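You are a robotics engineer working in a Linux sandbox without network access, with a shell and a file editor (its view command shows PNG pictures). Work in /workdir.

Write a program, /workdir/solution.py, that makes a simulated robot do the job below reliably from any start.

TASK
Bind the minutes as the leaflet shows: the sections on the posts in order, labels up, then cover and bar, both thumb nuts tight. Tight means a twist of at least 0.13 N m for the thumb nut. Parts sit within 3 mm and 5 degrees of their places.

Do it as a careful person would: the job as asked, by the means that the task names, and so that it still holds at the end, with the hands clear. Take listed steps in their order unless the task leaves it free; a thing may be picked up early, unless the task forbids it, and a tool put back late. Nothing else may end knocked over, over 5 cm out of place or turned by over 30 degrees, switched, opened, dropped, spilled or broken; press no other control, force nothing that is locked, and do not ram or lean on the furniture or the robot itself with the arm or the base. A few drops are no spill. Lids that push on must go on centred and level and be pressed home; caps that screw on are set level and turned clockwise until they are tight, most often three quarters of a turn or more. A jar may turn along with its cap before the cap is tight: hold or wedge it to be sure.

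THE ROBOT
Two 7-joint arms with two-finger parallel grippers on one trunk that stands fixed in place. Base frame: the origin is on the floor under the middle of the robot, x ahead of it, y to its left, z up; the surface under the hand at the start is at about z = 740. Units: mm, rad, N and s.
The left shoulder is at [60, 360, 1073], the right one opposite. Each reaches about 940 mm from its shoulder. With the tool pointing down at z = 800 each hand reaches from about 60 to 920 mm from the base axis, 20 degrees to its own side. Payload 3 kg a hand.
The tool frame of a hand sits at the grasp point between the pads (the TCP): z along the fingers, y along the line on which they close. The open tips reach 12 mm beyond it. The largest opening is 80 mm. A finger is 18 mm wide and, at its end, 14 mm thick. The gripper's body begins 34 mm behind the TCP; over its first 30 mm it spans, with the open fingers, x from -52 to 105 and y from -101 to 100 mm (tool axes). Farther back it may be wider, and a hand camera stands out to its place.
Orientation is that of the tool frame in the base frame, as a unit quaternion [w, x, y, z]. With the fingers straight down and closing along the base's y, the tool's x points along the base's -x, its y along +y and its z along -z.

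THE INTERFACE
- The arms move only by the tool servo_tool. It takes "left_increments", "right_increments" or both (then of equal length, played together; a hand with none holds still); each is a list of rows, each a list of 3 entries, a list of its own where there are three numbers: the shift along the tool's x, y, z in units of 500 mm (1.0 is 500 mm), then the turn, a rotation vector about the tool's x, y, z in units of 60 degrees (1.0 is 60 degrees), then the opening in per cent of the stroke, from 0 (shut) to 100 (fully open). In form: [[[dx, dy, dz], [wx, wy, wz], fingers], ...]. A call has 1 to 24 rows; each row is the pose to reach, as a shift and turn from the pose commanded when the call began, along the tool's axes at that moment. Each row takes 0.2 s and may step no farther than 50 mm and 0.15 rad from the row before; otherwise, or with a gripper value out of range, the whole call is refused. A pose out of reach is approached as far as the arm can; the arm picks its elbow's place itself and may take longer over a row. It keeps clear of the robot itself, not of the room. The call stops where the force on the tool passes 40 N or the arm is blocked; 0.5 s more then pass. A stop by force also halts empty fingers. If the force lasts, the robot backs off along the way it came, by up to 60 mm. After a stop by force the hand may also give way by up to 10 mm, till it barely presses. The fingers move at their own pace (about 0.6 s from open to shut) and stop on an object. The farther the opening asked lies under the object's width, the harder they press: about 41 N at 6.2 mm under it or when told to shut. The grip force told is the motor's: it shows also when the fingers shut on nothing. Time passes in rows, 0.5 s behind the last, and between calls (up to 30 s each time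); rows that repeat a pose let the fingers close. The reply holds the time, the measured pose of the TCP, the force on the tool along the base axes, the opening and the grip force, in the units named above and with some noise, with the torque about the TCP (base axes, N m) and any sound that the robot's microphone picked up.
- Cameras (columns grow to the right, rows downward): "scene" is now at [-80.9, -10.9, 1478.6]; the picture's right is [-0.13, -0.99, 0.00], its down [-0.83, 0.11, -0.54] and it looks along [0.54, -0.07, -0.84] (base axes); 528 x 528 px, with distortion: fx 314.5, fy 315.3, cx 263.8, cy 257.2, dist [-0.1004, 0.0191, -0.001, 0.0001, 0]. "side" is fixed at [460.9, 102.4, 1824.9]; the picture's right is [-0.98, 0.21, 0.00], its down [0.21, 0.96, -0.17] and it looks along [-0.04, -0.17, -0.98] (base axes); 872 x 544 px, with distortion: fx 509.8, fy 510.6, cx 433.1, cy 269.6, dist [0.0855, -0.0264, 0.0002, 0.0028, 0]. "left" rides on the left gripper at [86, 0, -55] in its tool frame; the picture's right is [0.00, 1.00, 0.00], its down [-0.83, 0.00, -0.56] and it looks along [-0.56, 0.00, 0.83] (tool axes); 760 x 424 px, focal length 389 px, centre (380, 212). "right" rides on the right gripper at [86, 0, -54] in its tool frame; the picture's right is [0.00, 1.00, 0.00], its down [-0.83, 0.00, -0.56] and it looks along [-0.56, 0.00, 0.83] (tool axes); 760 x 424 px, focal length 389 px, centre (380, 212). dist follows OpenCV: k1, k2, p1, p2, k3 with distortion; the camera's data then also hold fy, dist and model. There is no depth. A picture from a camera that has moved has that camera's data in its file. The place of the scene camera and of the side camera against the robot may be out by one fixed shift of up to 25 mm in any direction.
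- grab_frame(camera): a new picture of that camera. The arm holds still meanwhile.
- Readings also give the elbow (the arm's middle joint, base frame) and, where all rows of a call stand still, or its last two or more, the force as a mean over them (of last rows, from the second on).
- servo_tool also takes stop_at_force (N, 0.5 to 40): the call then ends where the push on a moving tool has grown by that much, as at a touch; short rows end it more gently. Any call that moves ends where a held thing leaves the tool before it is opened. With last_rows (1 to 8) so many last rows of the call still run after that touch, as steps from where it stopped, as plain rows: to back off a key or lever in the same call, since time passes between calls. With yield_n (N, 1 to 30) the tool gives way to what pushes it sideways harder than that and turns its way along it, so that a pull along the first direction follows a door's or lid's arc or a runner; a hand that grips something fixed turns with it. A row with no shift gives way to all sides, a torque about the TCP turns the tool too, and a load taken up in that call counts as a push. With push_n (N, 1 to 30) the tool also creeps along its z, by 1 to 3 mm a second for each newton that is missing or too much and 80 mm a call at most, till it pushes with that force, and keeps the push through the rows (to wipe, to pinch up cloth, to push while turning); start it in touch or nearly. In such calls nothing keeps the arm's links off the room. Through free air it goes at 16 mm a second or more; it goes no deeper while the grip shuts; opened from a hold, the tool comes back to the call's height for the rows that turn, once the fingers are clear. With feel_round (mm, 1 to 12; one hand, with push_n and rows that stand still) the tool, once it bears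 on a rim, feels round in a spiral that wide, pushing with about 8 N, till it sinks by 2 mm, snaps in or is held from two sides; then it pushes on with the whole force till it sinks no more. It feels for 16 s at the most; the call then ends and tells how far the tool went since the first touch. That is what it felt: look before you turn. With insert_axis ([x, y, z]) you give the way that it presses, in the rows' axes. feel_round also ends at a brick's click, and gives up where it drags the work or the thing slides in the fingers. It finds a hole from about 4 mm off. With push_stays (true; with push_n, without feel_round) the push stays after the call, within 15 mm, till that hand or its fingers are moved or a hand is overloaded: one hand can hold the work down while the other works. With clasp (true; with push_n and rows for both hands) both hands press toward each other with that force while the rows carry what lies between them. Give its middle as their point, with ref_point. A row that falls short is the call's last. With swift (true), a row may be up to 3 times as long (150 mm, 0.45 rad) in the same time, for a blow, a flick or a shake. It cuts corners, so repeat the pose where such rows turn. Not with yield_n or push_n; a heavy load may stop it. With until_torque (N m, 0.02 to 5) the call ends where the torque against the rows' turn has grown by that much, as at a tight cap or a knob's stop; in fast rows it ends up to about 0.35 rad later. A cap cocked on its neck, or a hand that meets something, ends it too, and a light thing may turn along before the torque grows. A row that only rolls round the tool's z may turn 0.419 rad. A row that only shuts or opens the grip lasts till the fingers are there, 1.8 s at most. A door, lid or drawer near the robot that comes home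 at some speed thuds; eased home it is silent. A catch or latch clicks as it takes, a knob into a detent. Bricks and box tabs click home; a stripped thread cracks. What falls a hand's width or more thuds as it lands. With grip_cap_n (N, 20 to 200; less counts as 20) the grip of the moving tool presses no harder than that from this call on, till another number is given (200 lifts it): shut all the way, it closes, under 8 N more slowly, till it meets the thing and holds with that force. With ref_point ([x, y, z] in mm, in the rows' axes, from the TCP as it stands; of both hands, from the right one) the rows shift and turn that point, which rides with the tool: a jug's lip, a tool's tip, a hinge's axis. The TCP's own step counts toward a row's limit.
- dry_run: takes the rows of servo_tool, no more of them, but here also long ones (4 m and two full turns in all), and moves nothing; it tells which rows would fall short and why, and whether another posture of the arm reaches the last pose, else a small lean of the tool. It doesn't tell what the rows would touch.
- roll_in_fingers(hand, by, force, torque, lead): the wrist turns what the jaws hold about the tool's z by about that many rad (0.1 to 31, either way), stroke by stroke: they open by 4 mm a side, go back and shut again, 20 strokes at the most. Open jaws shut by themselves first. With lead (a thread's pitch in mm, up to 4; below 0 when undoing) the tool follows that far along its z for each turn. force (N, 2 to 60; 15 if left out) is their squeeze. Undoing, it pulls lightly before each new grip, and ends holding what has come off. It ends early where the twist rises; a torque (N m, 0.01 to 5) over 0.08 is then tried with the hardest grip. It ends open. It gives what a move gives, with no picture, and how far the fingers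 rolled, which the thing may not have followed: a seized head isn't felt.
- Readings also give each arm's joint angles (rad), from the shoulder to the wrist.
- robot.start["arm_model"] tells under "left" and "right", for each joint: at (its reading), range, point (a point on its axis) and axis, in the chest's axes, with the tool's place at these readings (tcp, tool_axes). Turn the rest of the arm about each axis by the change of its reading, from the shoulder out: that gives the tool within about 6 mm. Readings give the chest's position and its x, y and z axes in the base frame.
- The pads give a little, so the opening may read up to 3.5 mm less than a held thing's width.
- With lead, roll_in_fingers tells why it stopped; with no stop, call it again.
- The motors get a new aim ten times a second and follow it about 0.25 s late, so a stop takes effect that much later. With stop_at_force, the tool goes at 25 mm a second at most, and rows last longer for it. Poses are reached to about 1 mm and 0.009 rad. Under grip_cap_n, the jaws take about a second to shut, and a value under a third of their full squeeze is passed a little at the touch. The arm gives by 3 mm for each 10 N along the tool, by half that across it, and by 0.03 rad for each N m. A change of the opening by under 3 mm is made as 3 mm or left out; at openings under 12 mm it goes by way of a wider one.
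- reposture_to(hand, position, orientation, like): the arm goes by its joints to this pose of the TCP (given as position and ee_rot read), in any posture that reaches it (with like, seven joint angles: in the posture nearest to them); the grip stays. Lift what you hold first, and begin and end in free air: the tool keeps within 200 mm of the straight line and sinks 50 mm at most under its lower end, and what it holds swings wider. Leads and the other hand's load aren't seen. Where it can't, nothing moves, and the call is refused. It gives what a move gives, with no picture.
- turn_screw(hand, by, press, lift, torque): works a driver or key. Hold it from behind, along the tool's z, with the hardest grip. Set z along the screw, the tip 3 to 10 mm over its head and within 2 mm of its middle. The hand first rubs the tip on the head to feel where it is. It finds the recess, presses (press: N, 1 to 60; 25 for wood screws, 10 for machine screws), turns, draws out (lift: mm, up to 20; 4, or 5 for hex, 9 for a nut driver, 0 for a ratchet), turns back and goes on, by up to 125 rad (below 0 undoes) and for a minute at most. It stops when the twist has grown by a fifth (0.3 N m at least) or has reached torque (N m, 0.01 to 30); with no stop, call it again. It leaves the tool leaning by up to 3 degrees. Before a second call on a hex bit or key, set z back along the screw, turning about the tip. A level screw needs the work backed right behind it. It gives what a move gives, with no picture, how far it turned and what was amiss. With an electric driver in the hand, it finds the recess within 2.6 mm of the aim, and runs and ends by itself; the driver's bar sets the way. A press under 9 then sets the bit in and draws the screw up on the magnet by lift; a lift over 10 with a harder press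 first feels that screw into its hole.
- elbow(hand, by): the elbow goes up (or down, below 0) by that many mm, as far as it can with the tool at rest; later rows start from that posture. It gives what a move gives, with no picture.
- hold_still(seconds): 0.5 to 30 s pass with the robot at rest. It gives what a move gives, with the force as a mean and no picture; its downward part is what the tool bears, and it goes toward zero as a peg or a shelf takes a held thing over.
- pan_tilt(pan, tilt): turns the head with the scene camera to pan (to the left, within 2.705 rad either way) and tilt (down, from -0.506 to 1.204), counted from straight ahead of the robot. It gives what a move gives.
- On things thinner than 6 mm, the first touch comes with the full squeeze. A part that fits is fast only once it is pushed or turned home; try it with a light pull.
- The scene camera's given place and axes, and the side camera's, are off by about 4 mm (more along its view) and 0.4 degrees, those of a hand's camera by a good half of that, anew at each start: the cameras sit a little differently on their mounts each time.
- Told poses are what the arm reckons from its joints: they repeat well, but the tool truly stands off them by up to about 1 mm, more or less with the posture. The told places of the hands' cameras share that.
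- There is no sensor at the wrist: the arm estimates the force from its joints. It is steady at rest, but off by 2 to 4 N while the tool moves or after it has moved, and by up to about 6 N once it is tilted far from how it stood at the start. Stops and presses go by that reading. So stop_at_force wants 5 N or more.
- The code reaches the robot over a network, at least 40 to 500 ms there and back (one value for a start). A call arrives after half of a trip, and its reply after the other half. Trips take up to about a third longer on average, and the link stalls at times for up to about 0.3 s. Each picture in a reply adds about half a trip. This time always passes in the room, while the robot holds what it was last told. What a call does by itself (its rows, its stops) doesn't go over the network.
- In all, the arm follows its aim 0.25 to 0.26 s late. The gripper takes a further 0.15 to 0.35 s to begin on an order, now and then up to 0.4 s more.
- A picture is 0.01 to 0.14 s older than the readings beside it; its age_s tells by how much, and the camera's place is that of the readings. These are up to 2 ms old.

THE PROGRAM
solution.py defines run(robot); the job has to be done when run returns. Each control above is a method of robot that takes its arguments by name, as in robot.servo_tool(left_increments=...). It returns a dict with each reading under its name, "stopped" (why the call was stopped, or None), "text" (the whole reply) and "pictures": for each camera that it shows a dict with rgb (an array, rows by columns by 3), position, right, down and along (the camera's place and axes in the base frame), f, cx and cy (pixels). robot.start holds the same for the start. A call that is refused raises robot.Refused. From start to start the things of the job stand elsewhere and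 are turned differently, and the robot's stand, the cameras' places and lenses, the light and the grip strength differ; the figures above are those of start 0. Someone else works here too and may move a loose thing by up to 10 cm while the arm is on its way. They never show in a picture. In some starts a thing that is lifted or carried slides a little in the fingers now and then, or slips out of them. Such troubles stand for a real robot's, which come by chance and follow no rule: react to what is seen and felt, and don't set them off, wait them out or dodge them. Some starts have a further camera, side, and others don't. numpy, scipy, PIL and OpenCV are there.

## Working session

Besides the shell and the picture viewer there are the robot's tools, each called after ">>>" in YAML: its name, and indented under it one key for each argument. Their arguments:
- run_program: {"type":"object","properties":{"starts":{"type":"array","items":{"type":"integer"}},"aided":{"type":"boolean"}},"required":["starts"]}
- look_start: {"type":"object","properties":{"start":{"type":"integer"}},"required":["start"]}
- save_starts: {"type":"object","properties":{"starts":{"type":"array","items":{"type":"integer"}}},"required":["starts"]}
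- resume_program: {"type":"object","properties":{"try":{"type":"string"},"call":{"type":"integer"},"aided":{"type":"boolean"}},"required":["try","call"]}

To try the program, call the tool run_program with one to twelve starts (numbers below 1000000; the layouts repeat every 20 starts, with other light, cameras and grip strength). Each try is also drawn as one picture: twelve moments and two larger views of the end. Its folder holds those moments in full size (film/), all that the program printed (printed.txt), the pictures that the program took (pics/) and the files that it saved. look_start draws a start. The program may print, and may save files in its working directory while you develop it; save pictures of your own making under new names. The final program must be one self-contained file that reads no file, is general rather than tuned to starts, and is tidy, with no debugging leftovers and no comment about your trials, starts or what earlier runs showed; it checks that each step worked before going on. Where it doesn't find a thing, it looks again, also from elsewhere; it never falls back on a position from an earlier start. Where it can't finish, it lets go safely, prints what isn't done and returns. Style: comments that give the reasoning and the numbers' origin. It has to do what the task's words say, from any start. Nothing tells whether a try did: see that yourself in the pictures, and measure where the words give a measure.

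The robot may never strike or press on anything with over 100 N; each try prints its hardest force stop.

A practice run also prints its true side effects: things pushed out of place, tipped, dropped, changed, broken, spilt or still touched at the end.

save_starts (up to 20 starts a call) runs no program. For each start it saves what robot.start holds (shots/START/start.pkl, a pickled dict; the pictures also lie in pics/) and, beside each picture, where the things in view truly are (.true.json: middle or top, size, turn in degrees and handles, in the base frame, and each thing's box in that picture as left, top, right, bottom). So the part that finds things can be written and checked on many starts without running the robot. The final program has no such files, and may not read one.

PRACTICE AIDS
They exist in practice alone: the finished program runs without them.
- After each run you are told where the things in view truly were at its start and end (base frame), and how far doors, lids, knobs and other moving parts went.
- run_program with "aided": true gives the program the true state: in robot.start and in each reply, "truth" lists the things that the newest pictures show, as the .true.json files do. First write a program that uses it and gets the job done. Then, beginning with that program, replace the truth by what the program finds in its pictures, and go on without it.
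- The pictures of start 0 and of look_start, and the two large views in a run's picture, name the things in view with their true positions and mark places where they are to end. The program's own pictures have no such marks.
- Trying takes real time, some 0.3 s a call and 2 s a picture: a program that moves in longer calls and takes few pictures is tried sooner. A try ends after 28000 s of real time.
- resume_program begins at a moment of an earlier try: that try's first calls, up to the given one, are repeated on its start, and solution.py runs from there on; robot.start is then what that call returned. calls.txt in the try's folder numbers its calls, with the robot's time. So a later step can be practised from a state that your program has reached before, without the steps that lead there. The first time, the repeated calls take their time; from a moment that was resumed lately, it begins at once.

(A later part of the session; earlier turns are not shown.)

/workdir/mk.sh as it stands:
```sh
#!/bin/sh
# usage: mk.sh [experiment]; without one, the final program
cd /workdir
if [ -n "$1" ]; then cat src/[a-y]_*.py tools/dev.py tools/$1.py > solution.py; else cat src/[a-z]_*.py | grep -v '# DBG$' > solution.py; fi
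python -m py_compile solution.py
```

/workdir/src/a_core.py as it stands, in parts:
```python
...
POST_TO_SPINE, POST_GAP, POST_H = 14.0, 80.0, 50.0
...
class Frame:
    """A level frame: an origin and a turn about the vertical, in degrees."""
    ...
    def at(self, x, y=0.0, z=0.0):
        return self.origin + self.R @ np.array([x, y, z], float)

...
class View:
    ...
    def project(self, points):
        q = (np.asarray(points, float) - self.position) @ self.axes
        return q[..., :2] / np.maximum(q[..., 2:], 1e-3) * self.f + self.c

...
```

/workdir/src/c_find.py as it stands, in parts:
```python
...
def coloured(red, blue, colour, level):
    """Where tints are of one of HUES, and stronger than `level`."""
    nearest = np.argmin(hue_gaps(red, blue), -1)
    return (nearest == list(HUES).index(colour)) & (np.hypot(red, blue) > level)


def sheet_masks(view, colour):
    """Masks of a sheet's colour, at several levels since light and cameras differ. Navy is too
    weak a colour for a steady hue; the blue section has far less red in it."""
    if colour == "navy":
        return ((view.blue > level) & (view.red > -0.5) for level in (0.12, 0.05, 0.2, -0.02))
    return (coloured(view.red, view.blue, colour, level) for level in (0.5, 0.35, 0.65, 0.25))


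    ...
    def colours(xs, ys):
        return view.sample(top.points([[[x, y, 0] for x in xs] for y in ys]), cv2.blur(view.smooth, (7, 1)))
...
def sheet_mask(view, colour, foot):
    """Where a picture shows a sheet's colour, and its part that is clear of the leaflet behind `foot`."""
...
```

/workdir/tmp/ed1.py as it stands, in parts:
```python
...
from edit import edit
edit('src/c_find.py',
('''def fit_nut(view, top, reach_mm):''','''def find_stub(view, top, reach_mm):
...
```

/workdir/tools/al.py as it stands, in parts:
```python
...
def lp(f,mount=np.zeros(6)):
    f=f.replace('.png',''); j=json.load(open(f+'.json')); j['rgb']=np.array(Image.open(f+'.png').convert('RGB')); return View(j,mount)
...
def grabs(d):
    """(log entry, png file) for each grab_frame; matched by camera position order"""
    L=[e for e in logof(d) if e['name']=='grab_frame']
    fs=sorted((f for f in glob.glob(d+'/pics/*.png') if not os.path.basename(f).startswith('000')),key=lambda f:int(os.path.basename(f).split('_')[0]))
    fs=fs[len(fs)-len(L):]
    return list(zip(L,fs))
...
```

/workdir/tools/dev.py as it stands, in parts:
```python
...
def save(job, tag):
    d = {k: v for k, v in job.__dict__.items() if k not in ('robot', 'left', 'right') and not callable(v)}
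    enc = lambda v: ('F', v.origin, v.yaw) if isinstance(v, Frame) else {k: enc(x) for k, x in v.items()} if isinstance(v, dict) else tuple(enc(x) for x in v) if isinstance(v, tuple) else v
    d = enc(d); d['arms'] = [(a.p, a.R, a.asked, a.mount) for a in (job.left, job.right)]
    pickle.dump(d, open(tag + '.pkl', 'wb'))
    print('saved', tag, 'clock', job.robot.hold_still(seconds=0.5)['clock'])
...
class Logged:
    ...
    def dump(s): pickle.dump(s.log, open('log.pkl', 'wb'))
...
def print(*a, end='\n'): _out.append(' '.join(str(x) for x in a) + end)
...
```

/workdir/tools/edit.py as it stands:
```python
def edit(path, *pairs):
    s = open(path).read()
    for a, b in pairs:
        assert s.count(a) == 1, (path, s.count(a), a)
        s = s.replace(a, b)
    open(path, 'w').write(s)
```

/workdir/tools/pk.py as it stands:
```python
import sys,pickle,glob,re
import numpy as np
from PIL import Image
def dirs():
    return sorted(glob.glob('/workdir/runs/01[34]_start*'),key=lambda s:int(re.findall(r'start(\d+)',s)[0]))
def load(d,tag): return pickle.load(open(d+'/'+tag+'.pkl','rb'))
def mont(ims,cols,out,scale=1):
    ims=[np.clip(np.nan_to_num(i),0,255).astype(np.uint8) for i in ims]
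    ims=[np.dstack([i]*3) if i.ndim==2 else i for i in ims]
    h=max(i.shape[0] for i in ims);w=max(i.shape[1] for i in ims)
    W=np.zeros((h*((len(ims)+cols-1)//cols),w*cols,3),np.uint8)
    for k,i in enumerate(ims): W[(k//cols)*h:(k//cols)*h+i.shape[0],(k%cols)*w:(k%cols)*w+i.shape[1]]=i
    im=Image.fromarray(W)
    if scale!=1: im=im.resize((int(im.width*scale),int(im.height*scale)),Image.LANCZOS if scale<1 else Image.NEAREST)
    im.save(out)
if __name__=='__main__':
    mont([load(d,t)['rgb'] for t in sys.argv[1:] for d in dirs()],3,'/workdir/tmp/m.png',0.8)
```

>>> run_program:
  starts: [488,480,486,491]

```text
start 488: the program ran to its end; ended at 553 s after 294 calls; force stops 0; side effects: none; picture: runs/094_start488/film.png
truly, at the start (base frame, mm): orange section middle [608.0, -218.0, 829.0], turned 38.0 degrees; purple section middle [608.0, -335.0, 829.0], turned 38.0 degrees; blue section middle [608.0, -140.0, 829.0], turned 37.0 degrees; green section middle [608.0, -257.0, 829.0], turned 37.0 degrees; yellow section middle [608.0, -179.0, 829.0], turned 36.0 degrees; red section middle [608.0, -296.0, 829.0], turned 35.0 degrees; binder cover middle [608.0, -374.0, 825.0], turned -49.0 degrees; clamp bar middle [618.0, 210.0, 763.0], turned -90.0 degrees; thumb nut middle [561.0, 369.0, 756.0], turned -43.0 degrees; thumb nut middle [708.0, 307.0, 756.0], turned -145.0 degrees; binder back middle [623.0, 20.0, 774.0], turned -90.0 degrees; binder leaflet middle [910.0, 56.0, 873.0], turned -97.0 degrees; binding board middle [588.0, 0.0, 764.0], turned -90.0 degrees
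truly, at the end (base frame, mm): orange section middle [623.0, 103.0, 755.0], turned -90.0 degrees; purple section middle [622.0, 103.0, 760.0], turned -90.0 degrees; blue section middle [626.0, 87.0, 765.0], turned -90.0 degrees; green section middle [608.0, -257.0, 829.0], turned 50.0 degrees; yellow section middle [608.0, -179.0, 829.0], turned 50.0 degrees; red section middle [608.0, -296.0, 829.0], turned 49.0 degrees; binder cover middle [608.0, -374.0, 825.0], turned -21.0 degrees; clamp bar middle [618.0, 210.0, 763.0], turned -90.0 degrees; thumb nut middle [561.0, 369.0, 756.0], turned -43.0 degrees; thumb nut middle [708.0, 307.0, 756.0], turned -145.0 degrees; binding board middle [588.0, 0.0, 764.0], turned -90.0 degrees; binder back middle [622.0, 109.0, 774.0], turned -90.0 degrees


orange m purple m blue m FAILED at call 294 File "solution.py", line 1465, in mend
    middle, axes, label_up = self.find_sheet(colour)
                             ~~~~~~~~~~~~~~~^^^^^^^^
  File "solution.py", line 1192, in find_sheet
    raise Trouble(f"the {colour} sheet is not in sight")
<run_path>.Trouble: the blue sheet is not in sight
 ['4.9', '4.9'] 9

start 480: the program ran to its end; ended at 1183 s after 706 calls; force stops 0; side effects: none; picture: runs/094_start480/film.png
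truly, at the start (base frame, mm): orange section middle [408.0, -268.0, 829.0], turned 41.0 degrees; purple section middle [408.0, -385.0, 829.0], turned 40.0 degrees; blue section middle [408.0, -190.0, 829.0], turned 40.0 degrees; green section middle [408.0, -307.0, 829.0], turned 39.0 degrees; yellow section middle [408.0, -229.0, 829.0], turned 38.0 degrees; red section middle [408.0, -346.0, 829.0], turned 38.0 degrees; binder cover middle [408.0, -424.0, 825.0], turned -52.0 degrees; clamp bar middle [418.0, 160.0, 763.0], turned -90.0 degrees; thumb nut middle [484.0, 328.0, 756.0], turned 1.0 degrees; thumb nut middle [319.0, 235.0, 756.0], turned 61.0 degrees; binder leaflet middle [715.0, -41.0, 873.0], turned -79.0 degrees; binder back middle [423.0, -30.0, 774.0], turned -90.0 degrees; binding board middle [388.0, -50.0, 764.0], turned -90.0 degrees; white lead middle [494.0, -640.0, 743.0]; white plug middle [585.0, -604.0, 747.0], turned -90.0 degrees; white plug middle [585.0, -676.0, 747.0], turned -90.0 degrees
truly, at the end (base frame, mm): orange section middle [422.0, 53.0, 755.0], turned -90.0 degrees; purple section middle [422.0, 53.0, 760.0], turned -90.0 degrees; blue section middle [421.0, 53.0, 765.0], turned -90.0 degrees; green section middle [422.0, 53.0, 770.0], turned -90.0 degrees; yellow section middle [422.0, 54.0, 775.0], turned -90.0 degrees; red section middle [422.0, 54.0, 780.0], turned -90.0 degrees; binder cover middle [421.0, 60.0, 784.0], turned -90.0 degrees; clamp bar middle [418.0, 160.0, 763.0], turned -90.0 degrees; thumb nut middle [484.0, 328.0, 756.0], turned 1.0 degrees; thumb nut middle [319.0, 235.0, 756.0], turned 61.0 degrees; binder back middle [422.0, 59.0, 774.0], turned -90.0 degrees; binding board middle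 [388.0, -50.0, 764.0], turned -90.0 degrees; binder leaflet middle [715.0, -41.0, 873.0], turned -79.0 degrees


orange m purple m blue m green m yellow m red m navy m DONE ['4.8', '4.8', '4.8', '4.8', '4.8', '4.8', '2.7'] 21

start 486: the program ran to its end; ended at 1221 s after 721 calls; force stops 0; side effects: none; picture: runs/094_start486/film.png
truly, at the start (base frame, mm): orange section middle [458.0, -318.0, 829.0], turned 31.0 degrees; purple section middle [458.0, -435.0, 829.0], turned 31.0 degrees; blue section middle [458.0, -240.0, 829.0], turned 30.0 degrees; green section middle [458.0, -357.0, 829.0], turned 30.0 degrees; yellow section middle [458.0, -279.0, 829.0], turned 29.0 degrees; red section middle [458.0, -396.0, 829.0], turned 29.0 degrees; binder cover middle [458.0, -474.0, 825.0], turned -45.0 degrees; clamp bar middle [468.0, 110.0, 763.0], turned -90.0 degrees; thumb nut middle [573.0, 180.0, 756.0], turned -161.0 degrees; thumb nut middle [557.0, 43.0, 756.0], turned -68.0 degrees; binder leaflet middle [741.0, 5.0, 873.0], turned -92.0 degrees; binder back middle [473.0, -80.0, 774.0], turned -90.0 degrees; binding board middle [438.0, -100.0, 764.0], turned -90.0 degrees; white lead middle [544.0, -690.0, 743.0]; white plug middle [635.0, -654.0, 747.0], turned -90.0 degrees
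truly, at the end (base frame, mm): orange section middle [473.0, 4.0, 755.0], turned -90.0 degrees; purple section middle [472.0, 4.0, 760.0], turned -90.0 degrees; blue section middle [472.0, 4.0, 765.0], turned -90.0 degrees; green section middle [472.0, 4.0, 770.0], turned -90.0 degrees; yellow section middle [472.0, 4.0, 775.0], turned -90.0 degrees; red section middle [472.0, 4.0, 780.0], turned -90.0 degrees; binder cover middle [472.0, 10.0, 784.0], turned -90.0 degrees; clamp bar middle [468.0, 110.0, 763.0], turned -90.0 degrees; thumb nut middle [573.0, 180.0, 756.0], turned -161.0 degrees; thumb nut middle [469.0, 211.0, 756.0], turned -69.0 degrees; binder back middle [472.0, 9.0, 774.0], turned -90.0 degrees; binding board middle [438.0, -100.0, 764.0], turned -90.0 degrees; binder leaflet middle [741.0, 5.0, 873.0], turned -92.0 degrees


orange m purple m blue m green m yellow m red m navy m DONE ['4.9', '4.9', '4.9', '4.9', '4.9', '4.9', '2.6'] 21

start 491: the program ran to its end; ended at 1246 s after 708 calls; force stops 0; side effects: none; picture: runs/094_start491/film.png
truly, at the start (base frame, mm): orange section middle [458.0, -118.0, 829.0], turned 40.0 degrees; purple section middle [458.0, -235.0, 829.0], turned 40.0 degrees; blue section middle [458.0, -40.0, 829.0], turned 39.0 degrees; green section middle [458.0, -157.0, 829.0], turned 38.0 degrees; yellow section middle [458.0, -79.0, 829.0], turned 38.0 degrees; red section middle [458.0, -196.0, 829.0], turned 37.0 degrees; binder cover middle [458.0, -274.0, 825.0], turned -52.0 degrees; clamp bar middle [468.0, 310.0, 763.0], turned -90.0 degrees; thumb nut middle [560.0, 374.0, 756.0], turned 86.0 degrees; thumb nut middle [341.0, 393.0, 756.0], turned 44.0 degrees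; binder leaflet middle [741.0, 137.0, 873.0], turned -91.0 degrees; binder back middle [473.0, 120.0, 774.0], turned -90.0 degrees; white plug middle [635.0, -454.0, 747.0], turned -90.0 degrees; binding board middle [438.0, 100.0, 764.0], turned -90.0 degrees; white lead middle [544.0, -490.0, 743.0]; loudspeaker middle [763.0, -450.0, 816.0], turned -90.0 degrees
truly, at the end (base frame, mm): orange section middle [474.0, 204.0, 755.0], turned -90.0 degrees; purple section middle [474.0, 204.0, 760.0], turned -90.0 degrees; blue section middle [473.0, 203.0, 765.0], turned -90.0 degrees; green section middle [474.0, 204.0, 770.0], turned -90.0 degrees; yellow section middle [474.0, 204.0, 775.0], turned -90.0 degrees; red section middle [474.0, 204.0, 780.0], turned -90.0 degrees; binder cover middle [474.0, 210.0, 784.0], turned -90.0 degrees; clamp bar middle [468.0, 310.0, 763.0], turned -90.0 degrees; thumb nut middle [341.0, 393.0, 756.0], turned 44.0 degrees; binder back middle [474.0, 209.0, 774.0], turned -90.0 degrees; binding board middle [438.0, 100.0, 764.0], turned -90.0 degrees; binder leaflet middle [741.0, 137.0, 873.0], turned -91.0 degrees


orange m purple m blue m green m yellow m red m navy m DONE ['4.8', '4.8', '4.8', '4.8', '4.8', '4.8', '2.8'] 21
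```

```bash
cd /workdir; awk '/--- blue/{p=1} p' runs/094_start488/out.txt | cut -c1-190 | head -20; cat > tmp/v3.py <<'EOF'
import sys; sys.path.insert(0,'tools')
from al import *
D='runs/094_start488'
fn=sorted(glob.glob(D+'/drop_*.pkl'),key=lambda f:int(f.split('_')[-1][:-4]))[-1]; d=pickle.load(open(fn,'rb')); n0=int(fn.split('_')[-1][:-4])
home=Frame(*d['home'][1:]); foot=Frame(home.at(140,0,-POST_H),home.yaw)
tiles=[]
for e,f in grabs(D):
    if e['n']>n0:
        v=lp(f,d['arms'][0][3] if 'left' in f else np.zeros(6)); m,clear=sheet_mask(v,'blue',foot)
        p=v.project(np.array([626,87,768.])); c=np.round(p).astype(int).clip(0,[759,423]); 
        print(os.path.basename(f),m.sum(),v.smooth[c[1],c[0]],v.red[c[1],c[0]],v.blue[c[1],c[0]])
        im=v.rgb.copy(); im[(m>0)^ndimage.binary_erosion(m>0)]=(255,0,255); tiles.append(im)
while len(tiles)%2: tiles.append(0*tiles[0])
Image.fromarray(np.vstack([np.hstack(tiles[i:i+2]) for i in range(0,len(tiles),2)]).astype(np.uint8)).resize((1140,1272)).save('tmp/m.png')
EOF
python tmp/v3.py
```

```text
--- blue
posts [-0.   0.1  0.1] -0.02 [0.71, 0.68]
edge [-0.   0.5  0. ] 0.8
HOOK FAILED
posts [0.1 0.3 0.3] -0.02 [0.73, 0.65]
HOOK FAILED
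posts [-0.1  0.2  0.2] 0.01 [0.75, 0.69]
HOOK FAILED
posts [-0.   0.3  0.3] 0.03 [0.75, 0.67]
saved drop_271 clock 510.7
in rack [ 25.93  87.27 103.16] [0.16 0.56 0.81] [0.16]
318_right.png 27914 [ 60.33 104.64 144.03] -0.523983 0.30935812
320_right.png 19980 [ 62.41 110.38 150.72] -0.54361534 0.30210876
322_right.png 10499 [ 61.94 107.09 147.19] -0.5214901 0.3082652
326_left.png 0 [ 62.08  90.93 117.91] -0.3623271 0.25007772
328_left.png 24099 [ 56.    84.11 109.11] -0.38420963 0.24979687
332_left.png 0 [ 58.75  88.06 115.31] -0.383286 0.25924826
334_left.png 0 [48.67 47.34 38.16] 0.025646448 -0.19689775
338_left.png 0 [61.85 61.28 49.17] 0.008696556 -0.20517278
```

View /workdir/tmp/m.png

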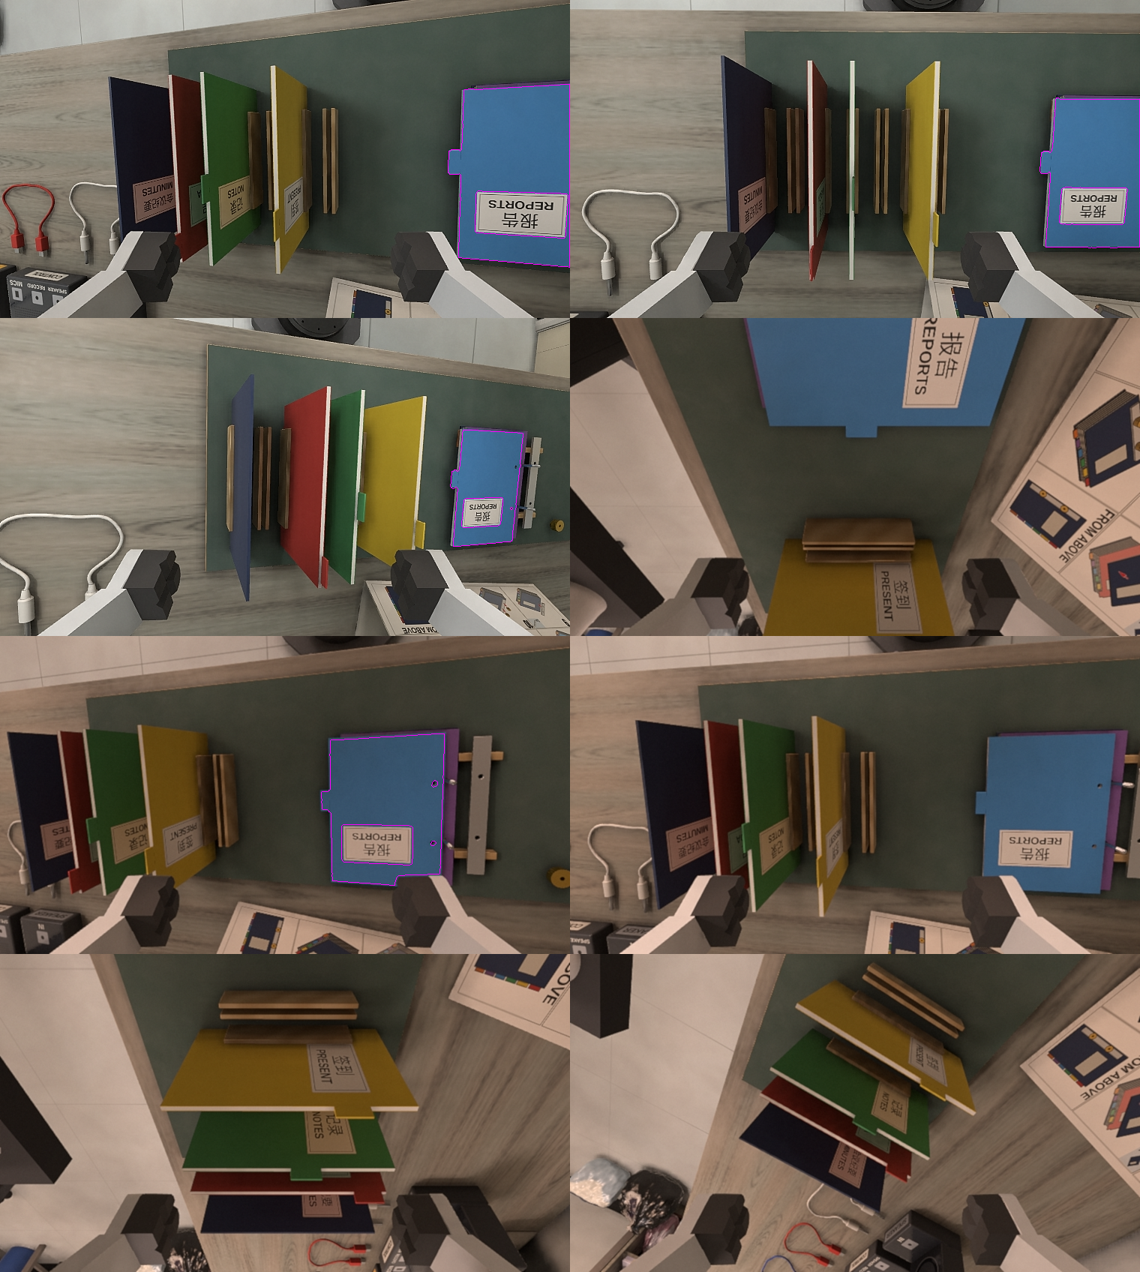

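```bash
cd /workdir; cat > tmp/v4.py <<'EOF'
import glob,re,numpy as np
S={}
for f in glob.glob('runs/0[7-9]*/out.txt'):
    c=None
    for l in open(f):
        if l.startswith('--- '): c=l.split()[1]; n=0
        m=re.match(r'flat \[\s*(\S+)\s+(\S+)\s*\] (\S+) (\S+)',l)
        if m and float(m[3])>0.06 and float(m[4])>0.7:
            k=c if n==0 else 'navy'; n+=1
            S.setdefault(k,[]).append((np.hypot(float(m[1]),float(m[2])),np.degrees(np.arctan2(float(m[2]),float(m[1]))),f[5:17]))
for k,v in S.items():
    v.sort(); h=np.array([x[1] for x in v]); print(k,len(v),[(round(a,2),n) for a,_,n in v[:5]],round(v[len(v)//2][0],2),round(v[-1][0],2),np.percentile(h,[0,5,50,95,100]).round())
EOF
python tmp/v4.py
```

```text
orange 88 [(np.float64(0.3), '087_start450'), (np.float64(0.32), '087_start447'), (np.float64(0.62), '084_start422'), (np.float64(0.64), '092_start455'), (np.float64(0.66), '085_start422')] 0.73 0.9 [-58. -53. -50. -47. 116.]
purple 87 [(np.float64(0.4), '085_start440'), (np.float64(0.4), '086_start444'), (np.float64(0.41), '076_start400'), (np.float64(0.41), '093_start480'), (np.float64(0.41), '076_start410')] 0.45 0.52 [37. 48. 56. 64. 67.]
blue 84 [(np.float64(0.34), '093_start488'), (np.float64(0.4), '092_start463'), (np.float64(0.43), '076_start405'), (np.float64(0.43), '084_start405'), (np.float64(0.43), '083_start401')] 0.49 0.63 [140. 142. 145. 150. 151.]
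green 83 [(np.float64(0.53), '092_start463'), (np.float64(0.55), '083_start413'), (np.float64(0.55), '092_start454'), (np.float64(0.55), '093_start488'), (np.float64(0.56), '076_start403')] 0.59 0.66 [-152. -148. -141. -136. -125.]
yellow 81 [(np.float64(0.73), '092_start455'), (np.float64(0.76), '085_start422'), (np.float64(0.76), '092_start454'), (np.float64(0.76), '083_start413'), (np.float64(0.76), '093_start484')] 0.82 0.93 [-85. -83. -81. -78. -75.]
red 81 [(np.float64(0.2), '085_start441'), (np.float64(0.68), '083_start416'), (np.float64(0.68), '085_start440'), (np.float64(0.69), '092_start455'), (np.float64(0.69), '093_start484')] 0.76 0.83 [ -9.  -8.  -5.  -2. 114.]
navy 94 [(np.float64(0.13), '092_start459'), (np.float64(0.14), '083_start419'), (np.float64(0.14), '076_start410'), (np.float64(0.14), '092_start457'), (np.float64(0.14), '083_start401')] 0.2 0.82 [-147.  -48.  111.  120.  145.]
```

```bash
cd /workdir; cat > tmp/ed4.py <<'EOF'
import sys; sys.path.insert(0,'tools')
from edit import edit
edit('src/c_find.py',
('''    """Masks of a sheet's colour, at several levels since light and cameras differ. Navy is too
    weak a colour for a steady hue; the blue section has far less red in it."""
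    if colour == "navy":
        return ((view.blue > level) & (view.red > -0.5) for level in (0.12, 0.05, 0.2, -0.02))
    return (coloured(view.red, view.blue, colour, level) for level in (0.5, 0.35, 0.65, 0.25))
''','''    """Masks of a sheet's colour, at several levels since light and cameras differ. Blue and purple
    are the weaker colours. Navy is too weak for a steady hue; the blue section has far less red in it."""
    if colour == "navy":
        return ((view.blue > level) & (view.red > -0.5) for level in (0.12, 0.05, 0.2, -0.02))
    levels = (0.3, 0.4, 0.5, 0.22) if colour in ("blue", "purple") else (0.5, 0.35, 0.65, 0.25)
    return (coloured(view.red, view.blue, colour, level) for level in levels)
'''))
EOF
cat > tmp/v5.py <<'EOF'
import sys; sys.path.insert(0,'tools')
from al import *
out={}
for D in sorted(glob.glob('runs/0[7-9]*')):
    if not glob.glob(D+'/drop_*.pkl') or not os.path.exists(D+'/log.pkl'): continue
    try: G=grabs(D)
    except Exception: continue
    for fn in glob.glob(D+'/drop_*.pkl'):
        d=pickle.load(open(fn,'rb')); n0=int(fn.split('_')[-1][:-4])
        c=[c for c in ('orange','purple','blue','green','yellow','red','navy') if c in d['slots']][0]
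        if c not in ('blue','purple'): continue
        home=Frame(*d['home'][1:]); foot=Frame(home.at(140,0,-POST_H),home.yaw)
        for e,f in G:
            if n0<e['n']<n0+26 and e['where'][0] in('survey_rack','find_sheet'):
                v=lp(f); m,_=sheet_mask(v,c,foot); out[f]=(c,np.packbits(m>0))
pickle.dump(out,open(sys.argv[1],'wb')); print(len(out))
EOF
python tmp/v5.py tmp/mold.pkl; python tmp/ed4.py; python tmp/v5.py tmp/mnew.pkl; cat > tmp/v6.py <<'EOF'
import sys; sys.path.insert(0,'tools')
from al import *
A,B=(pickle.load(open(f'tmp/{n}.pkl','rb')) for n in('mold','mnew')); R=[]
for f in A:
    a,b=(np.unpackbits(x[f][1]).reshape(424,760)>0 for x in (A,B)); R.append(((a^b).sum(),f,A[f][0],a,b))
R.sort(key=lambda r:-r[0]); print([r[0] for r in R[:40]])
tiles=[]
for n,f,c,a,b in R[:20]:
    im=lp(f).rgb.copy(); im[b&~a]=0.5*im[b&~a]+(127,127,0); tiles.append(cv2.resize(im,(380,212)))
Image.fromarray(np.vstack([np.hstack(tiles[i:i+4]) for i in range(0,20,4)]).astype(np.uint8)).save('tmp/m.png')
EOF
python tmp/v6.py
```

```text
160
160
[np.int64(38018), np.int64(27639), np.int64(5683), np.int64(2348), np.int64(1860), np.int64(1617), np.int64(1128), np.int64(800), np.int64(780), np.int64(744), np.int64(709), np.int64(410), np.int64(311), np.int64(222), np.int64(219), np.int64(197), np.int64(195), np.int64(157), np.int64(145), np.int64(137), np.int64(131), np.int64(128), np.int64(97), np.int64(97), np.int64(95), np.int64(92), np.int64(89), np.int64(85), np.int64(70), np.int64(68), np.int64(65), np.int64(54), np.int64(50), np.int64(50), np.int64(49), np.int64(49), np.int64(44), np.int64(41), np.int64(40), np.int64(39)]
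```

View /workdir/tmp/m.png

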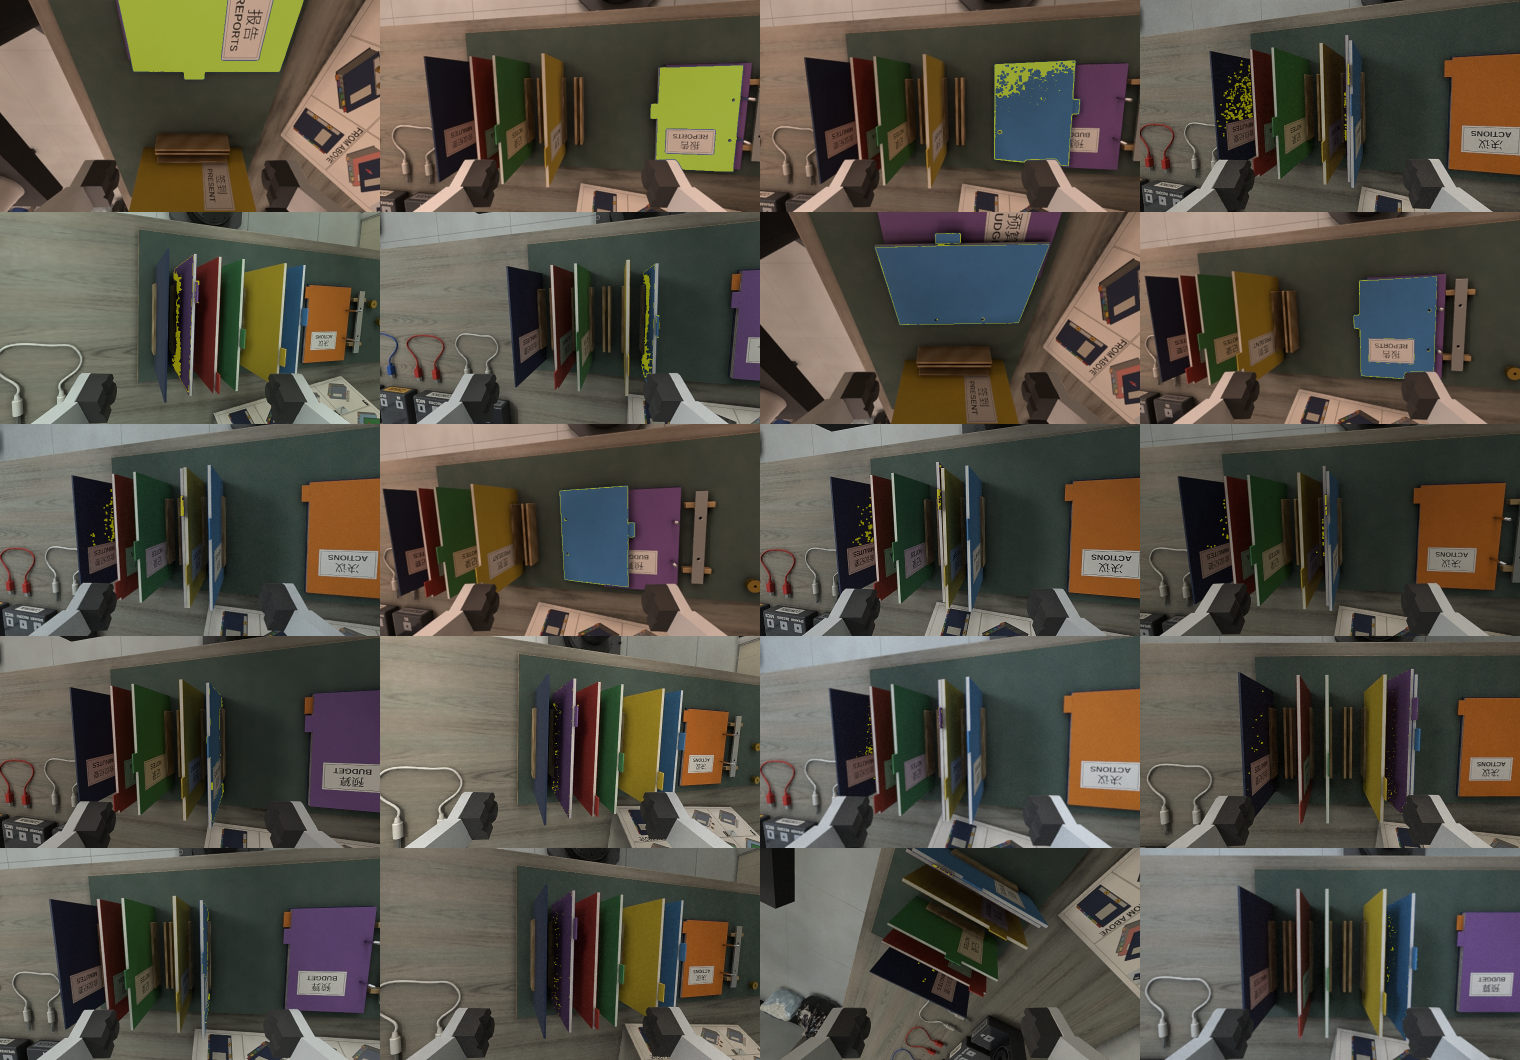

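```bash
cd /workdir; cat > tmp/ed5.py <<'EOF'
import sys; sys.path.insert(0,'tools')
from edit import edit
edit('src/c_find.py',
('''    levels = (0.3, 0.4, 0.5, 0.22) if colour in ("blue", "purple") else (0.5, 0.35, 0.65, 0.25)
    return (coloured(view.red, view.blue, colour, level) for level in levels)
''','''    usual = {"blue": 0.32, "purple": 0.42}.get(colour, 0.5)
    return (coloured(view.red, view.blue, colour, usual * share) for share in (1.0, 0.7, 1.3, 0.5))
'''))
EOF
python tmp/ed5.py; python tmp/v5.py tmp/mnew.pkl; python tmp/v6.py;  ./mk.sh x6 && echo BUILT
```

```text
160
[np.int64(38018), np.int64(27639), np.int64(5683), np.int64(1798), np.int64(1615), np.int64(1169), np.int64(1128), np.int64(800), np.int64(744), np.int64(659), np.int64(311), np.int64(200), np.int64(195), np.int64(131), np.int64(130), np.int64(128), np.int64(127), np.int64(107), np.int64(103), np.int64(101), np.int64(95), np.int64(68), np.int64(61), np.int64(42), np.int64(41), np.int64(38), np.int64(36), np.int64(33), np.int64(33), np.int64(33), np.int64(30), np.int64(28), np.int64(25), np.int64(24), np.int64(23), np.int64(23), np.int64(22), np.int64(19), np.int64(19), np.int64(18)]
BUILT
```

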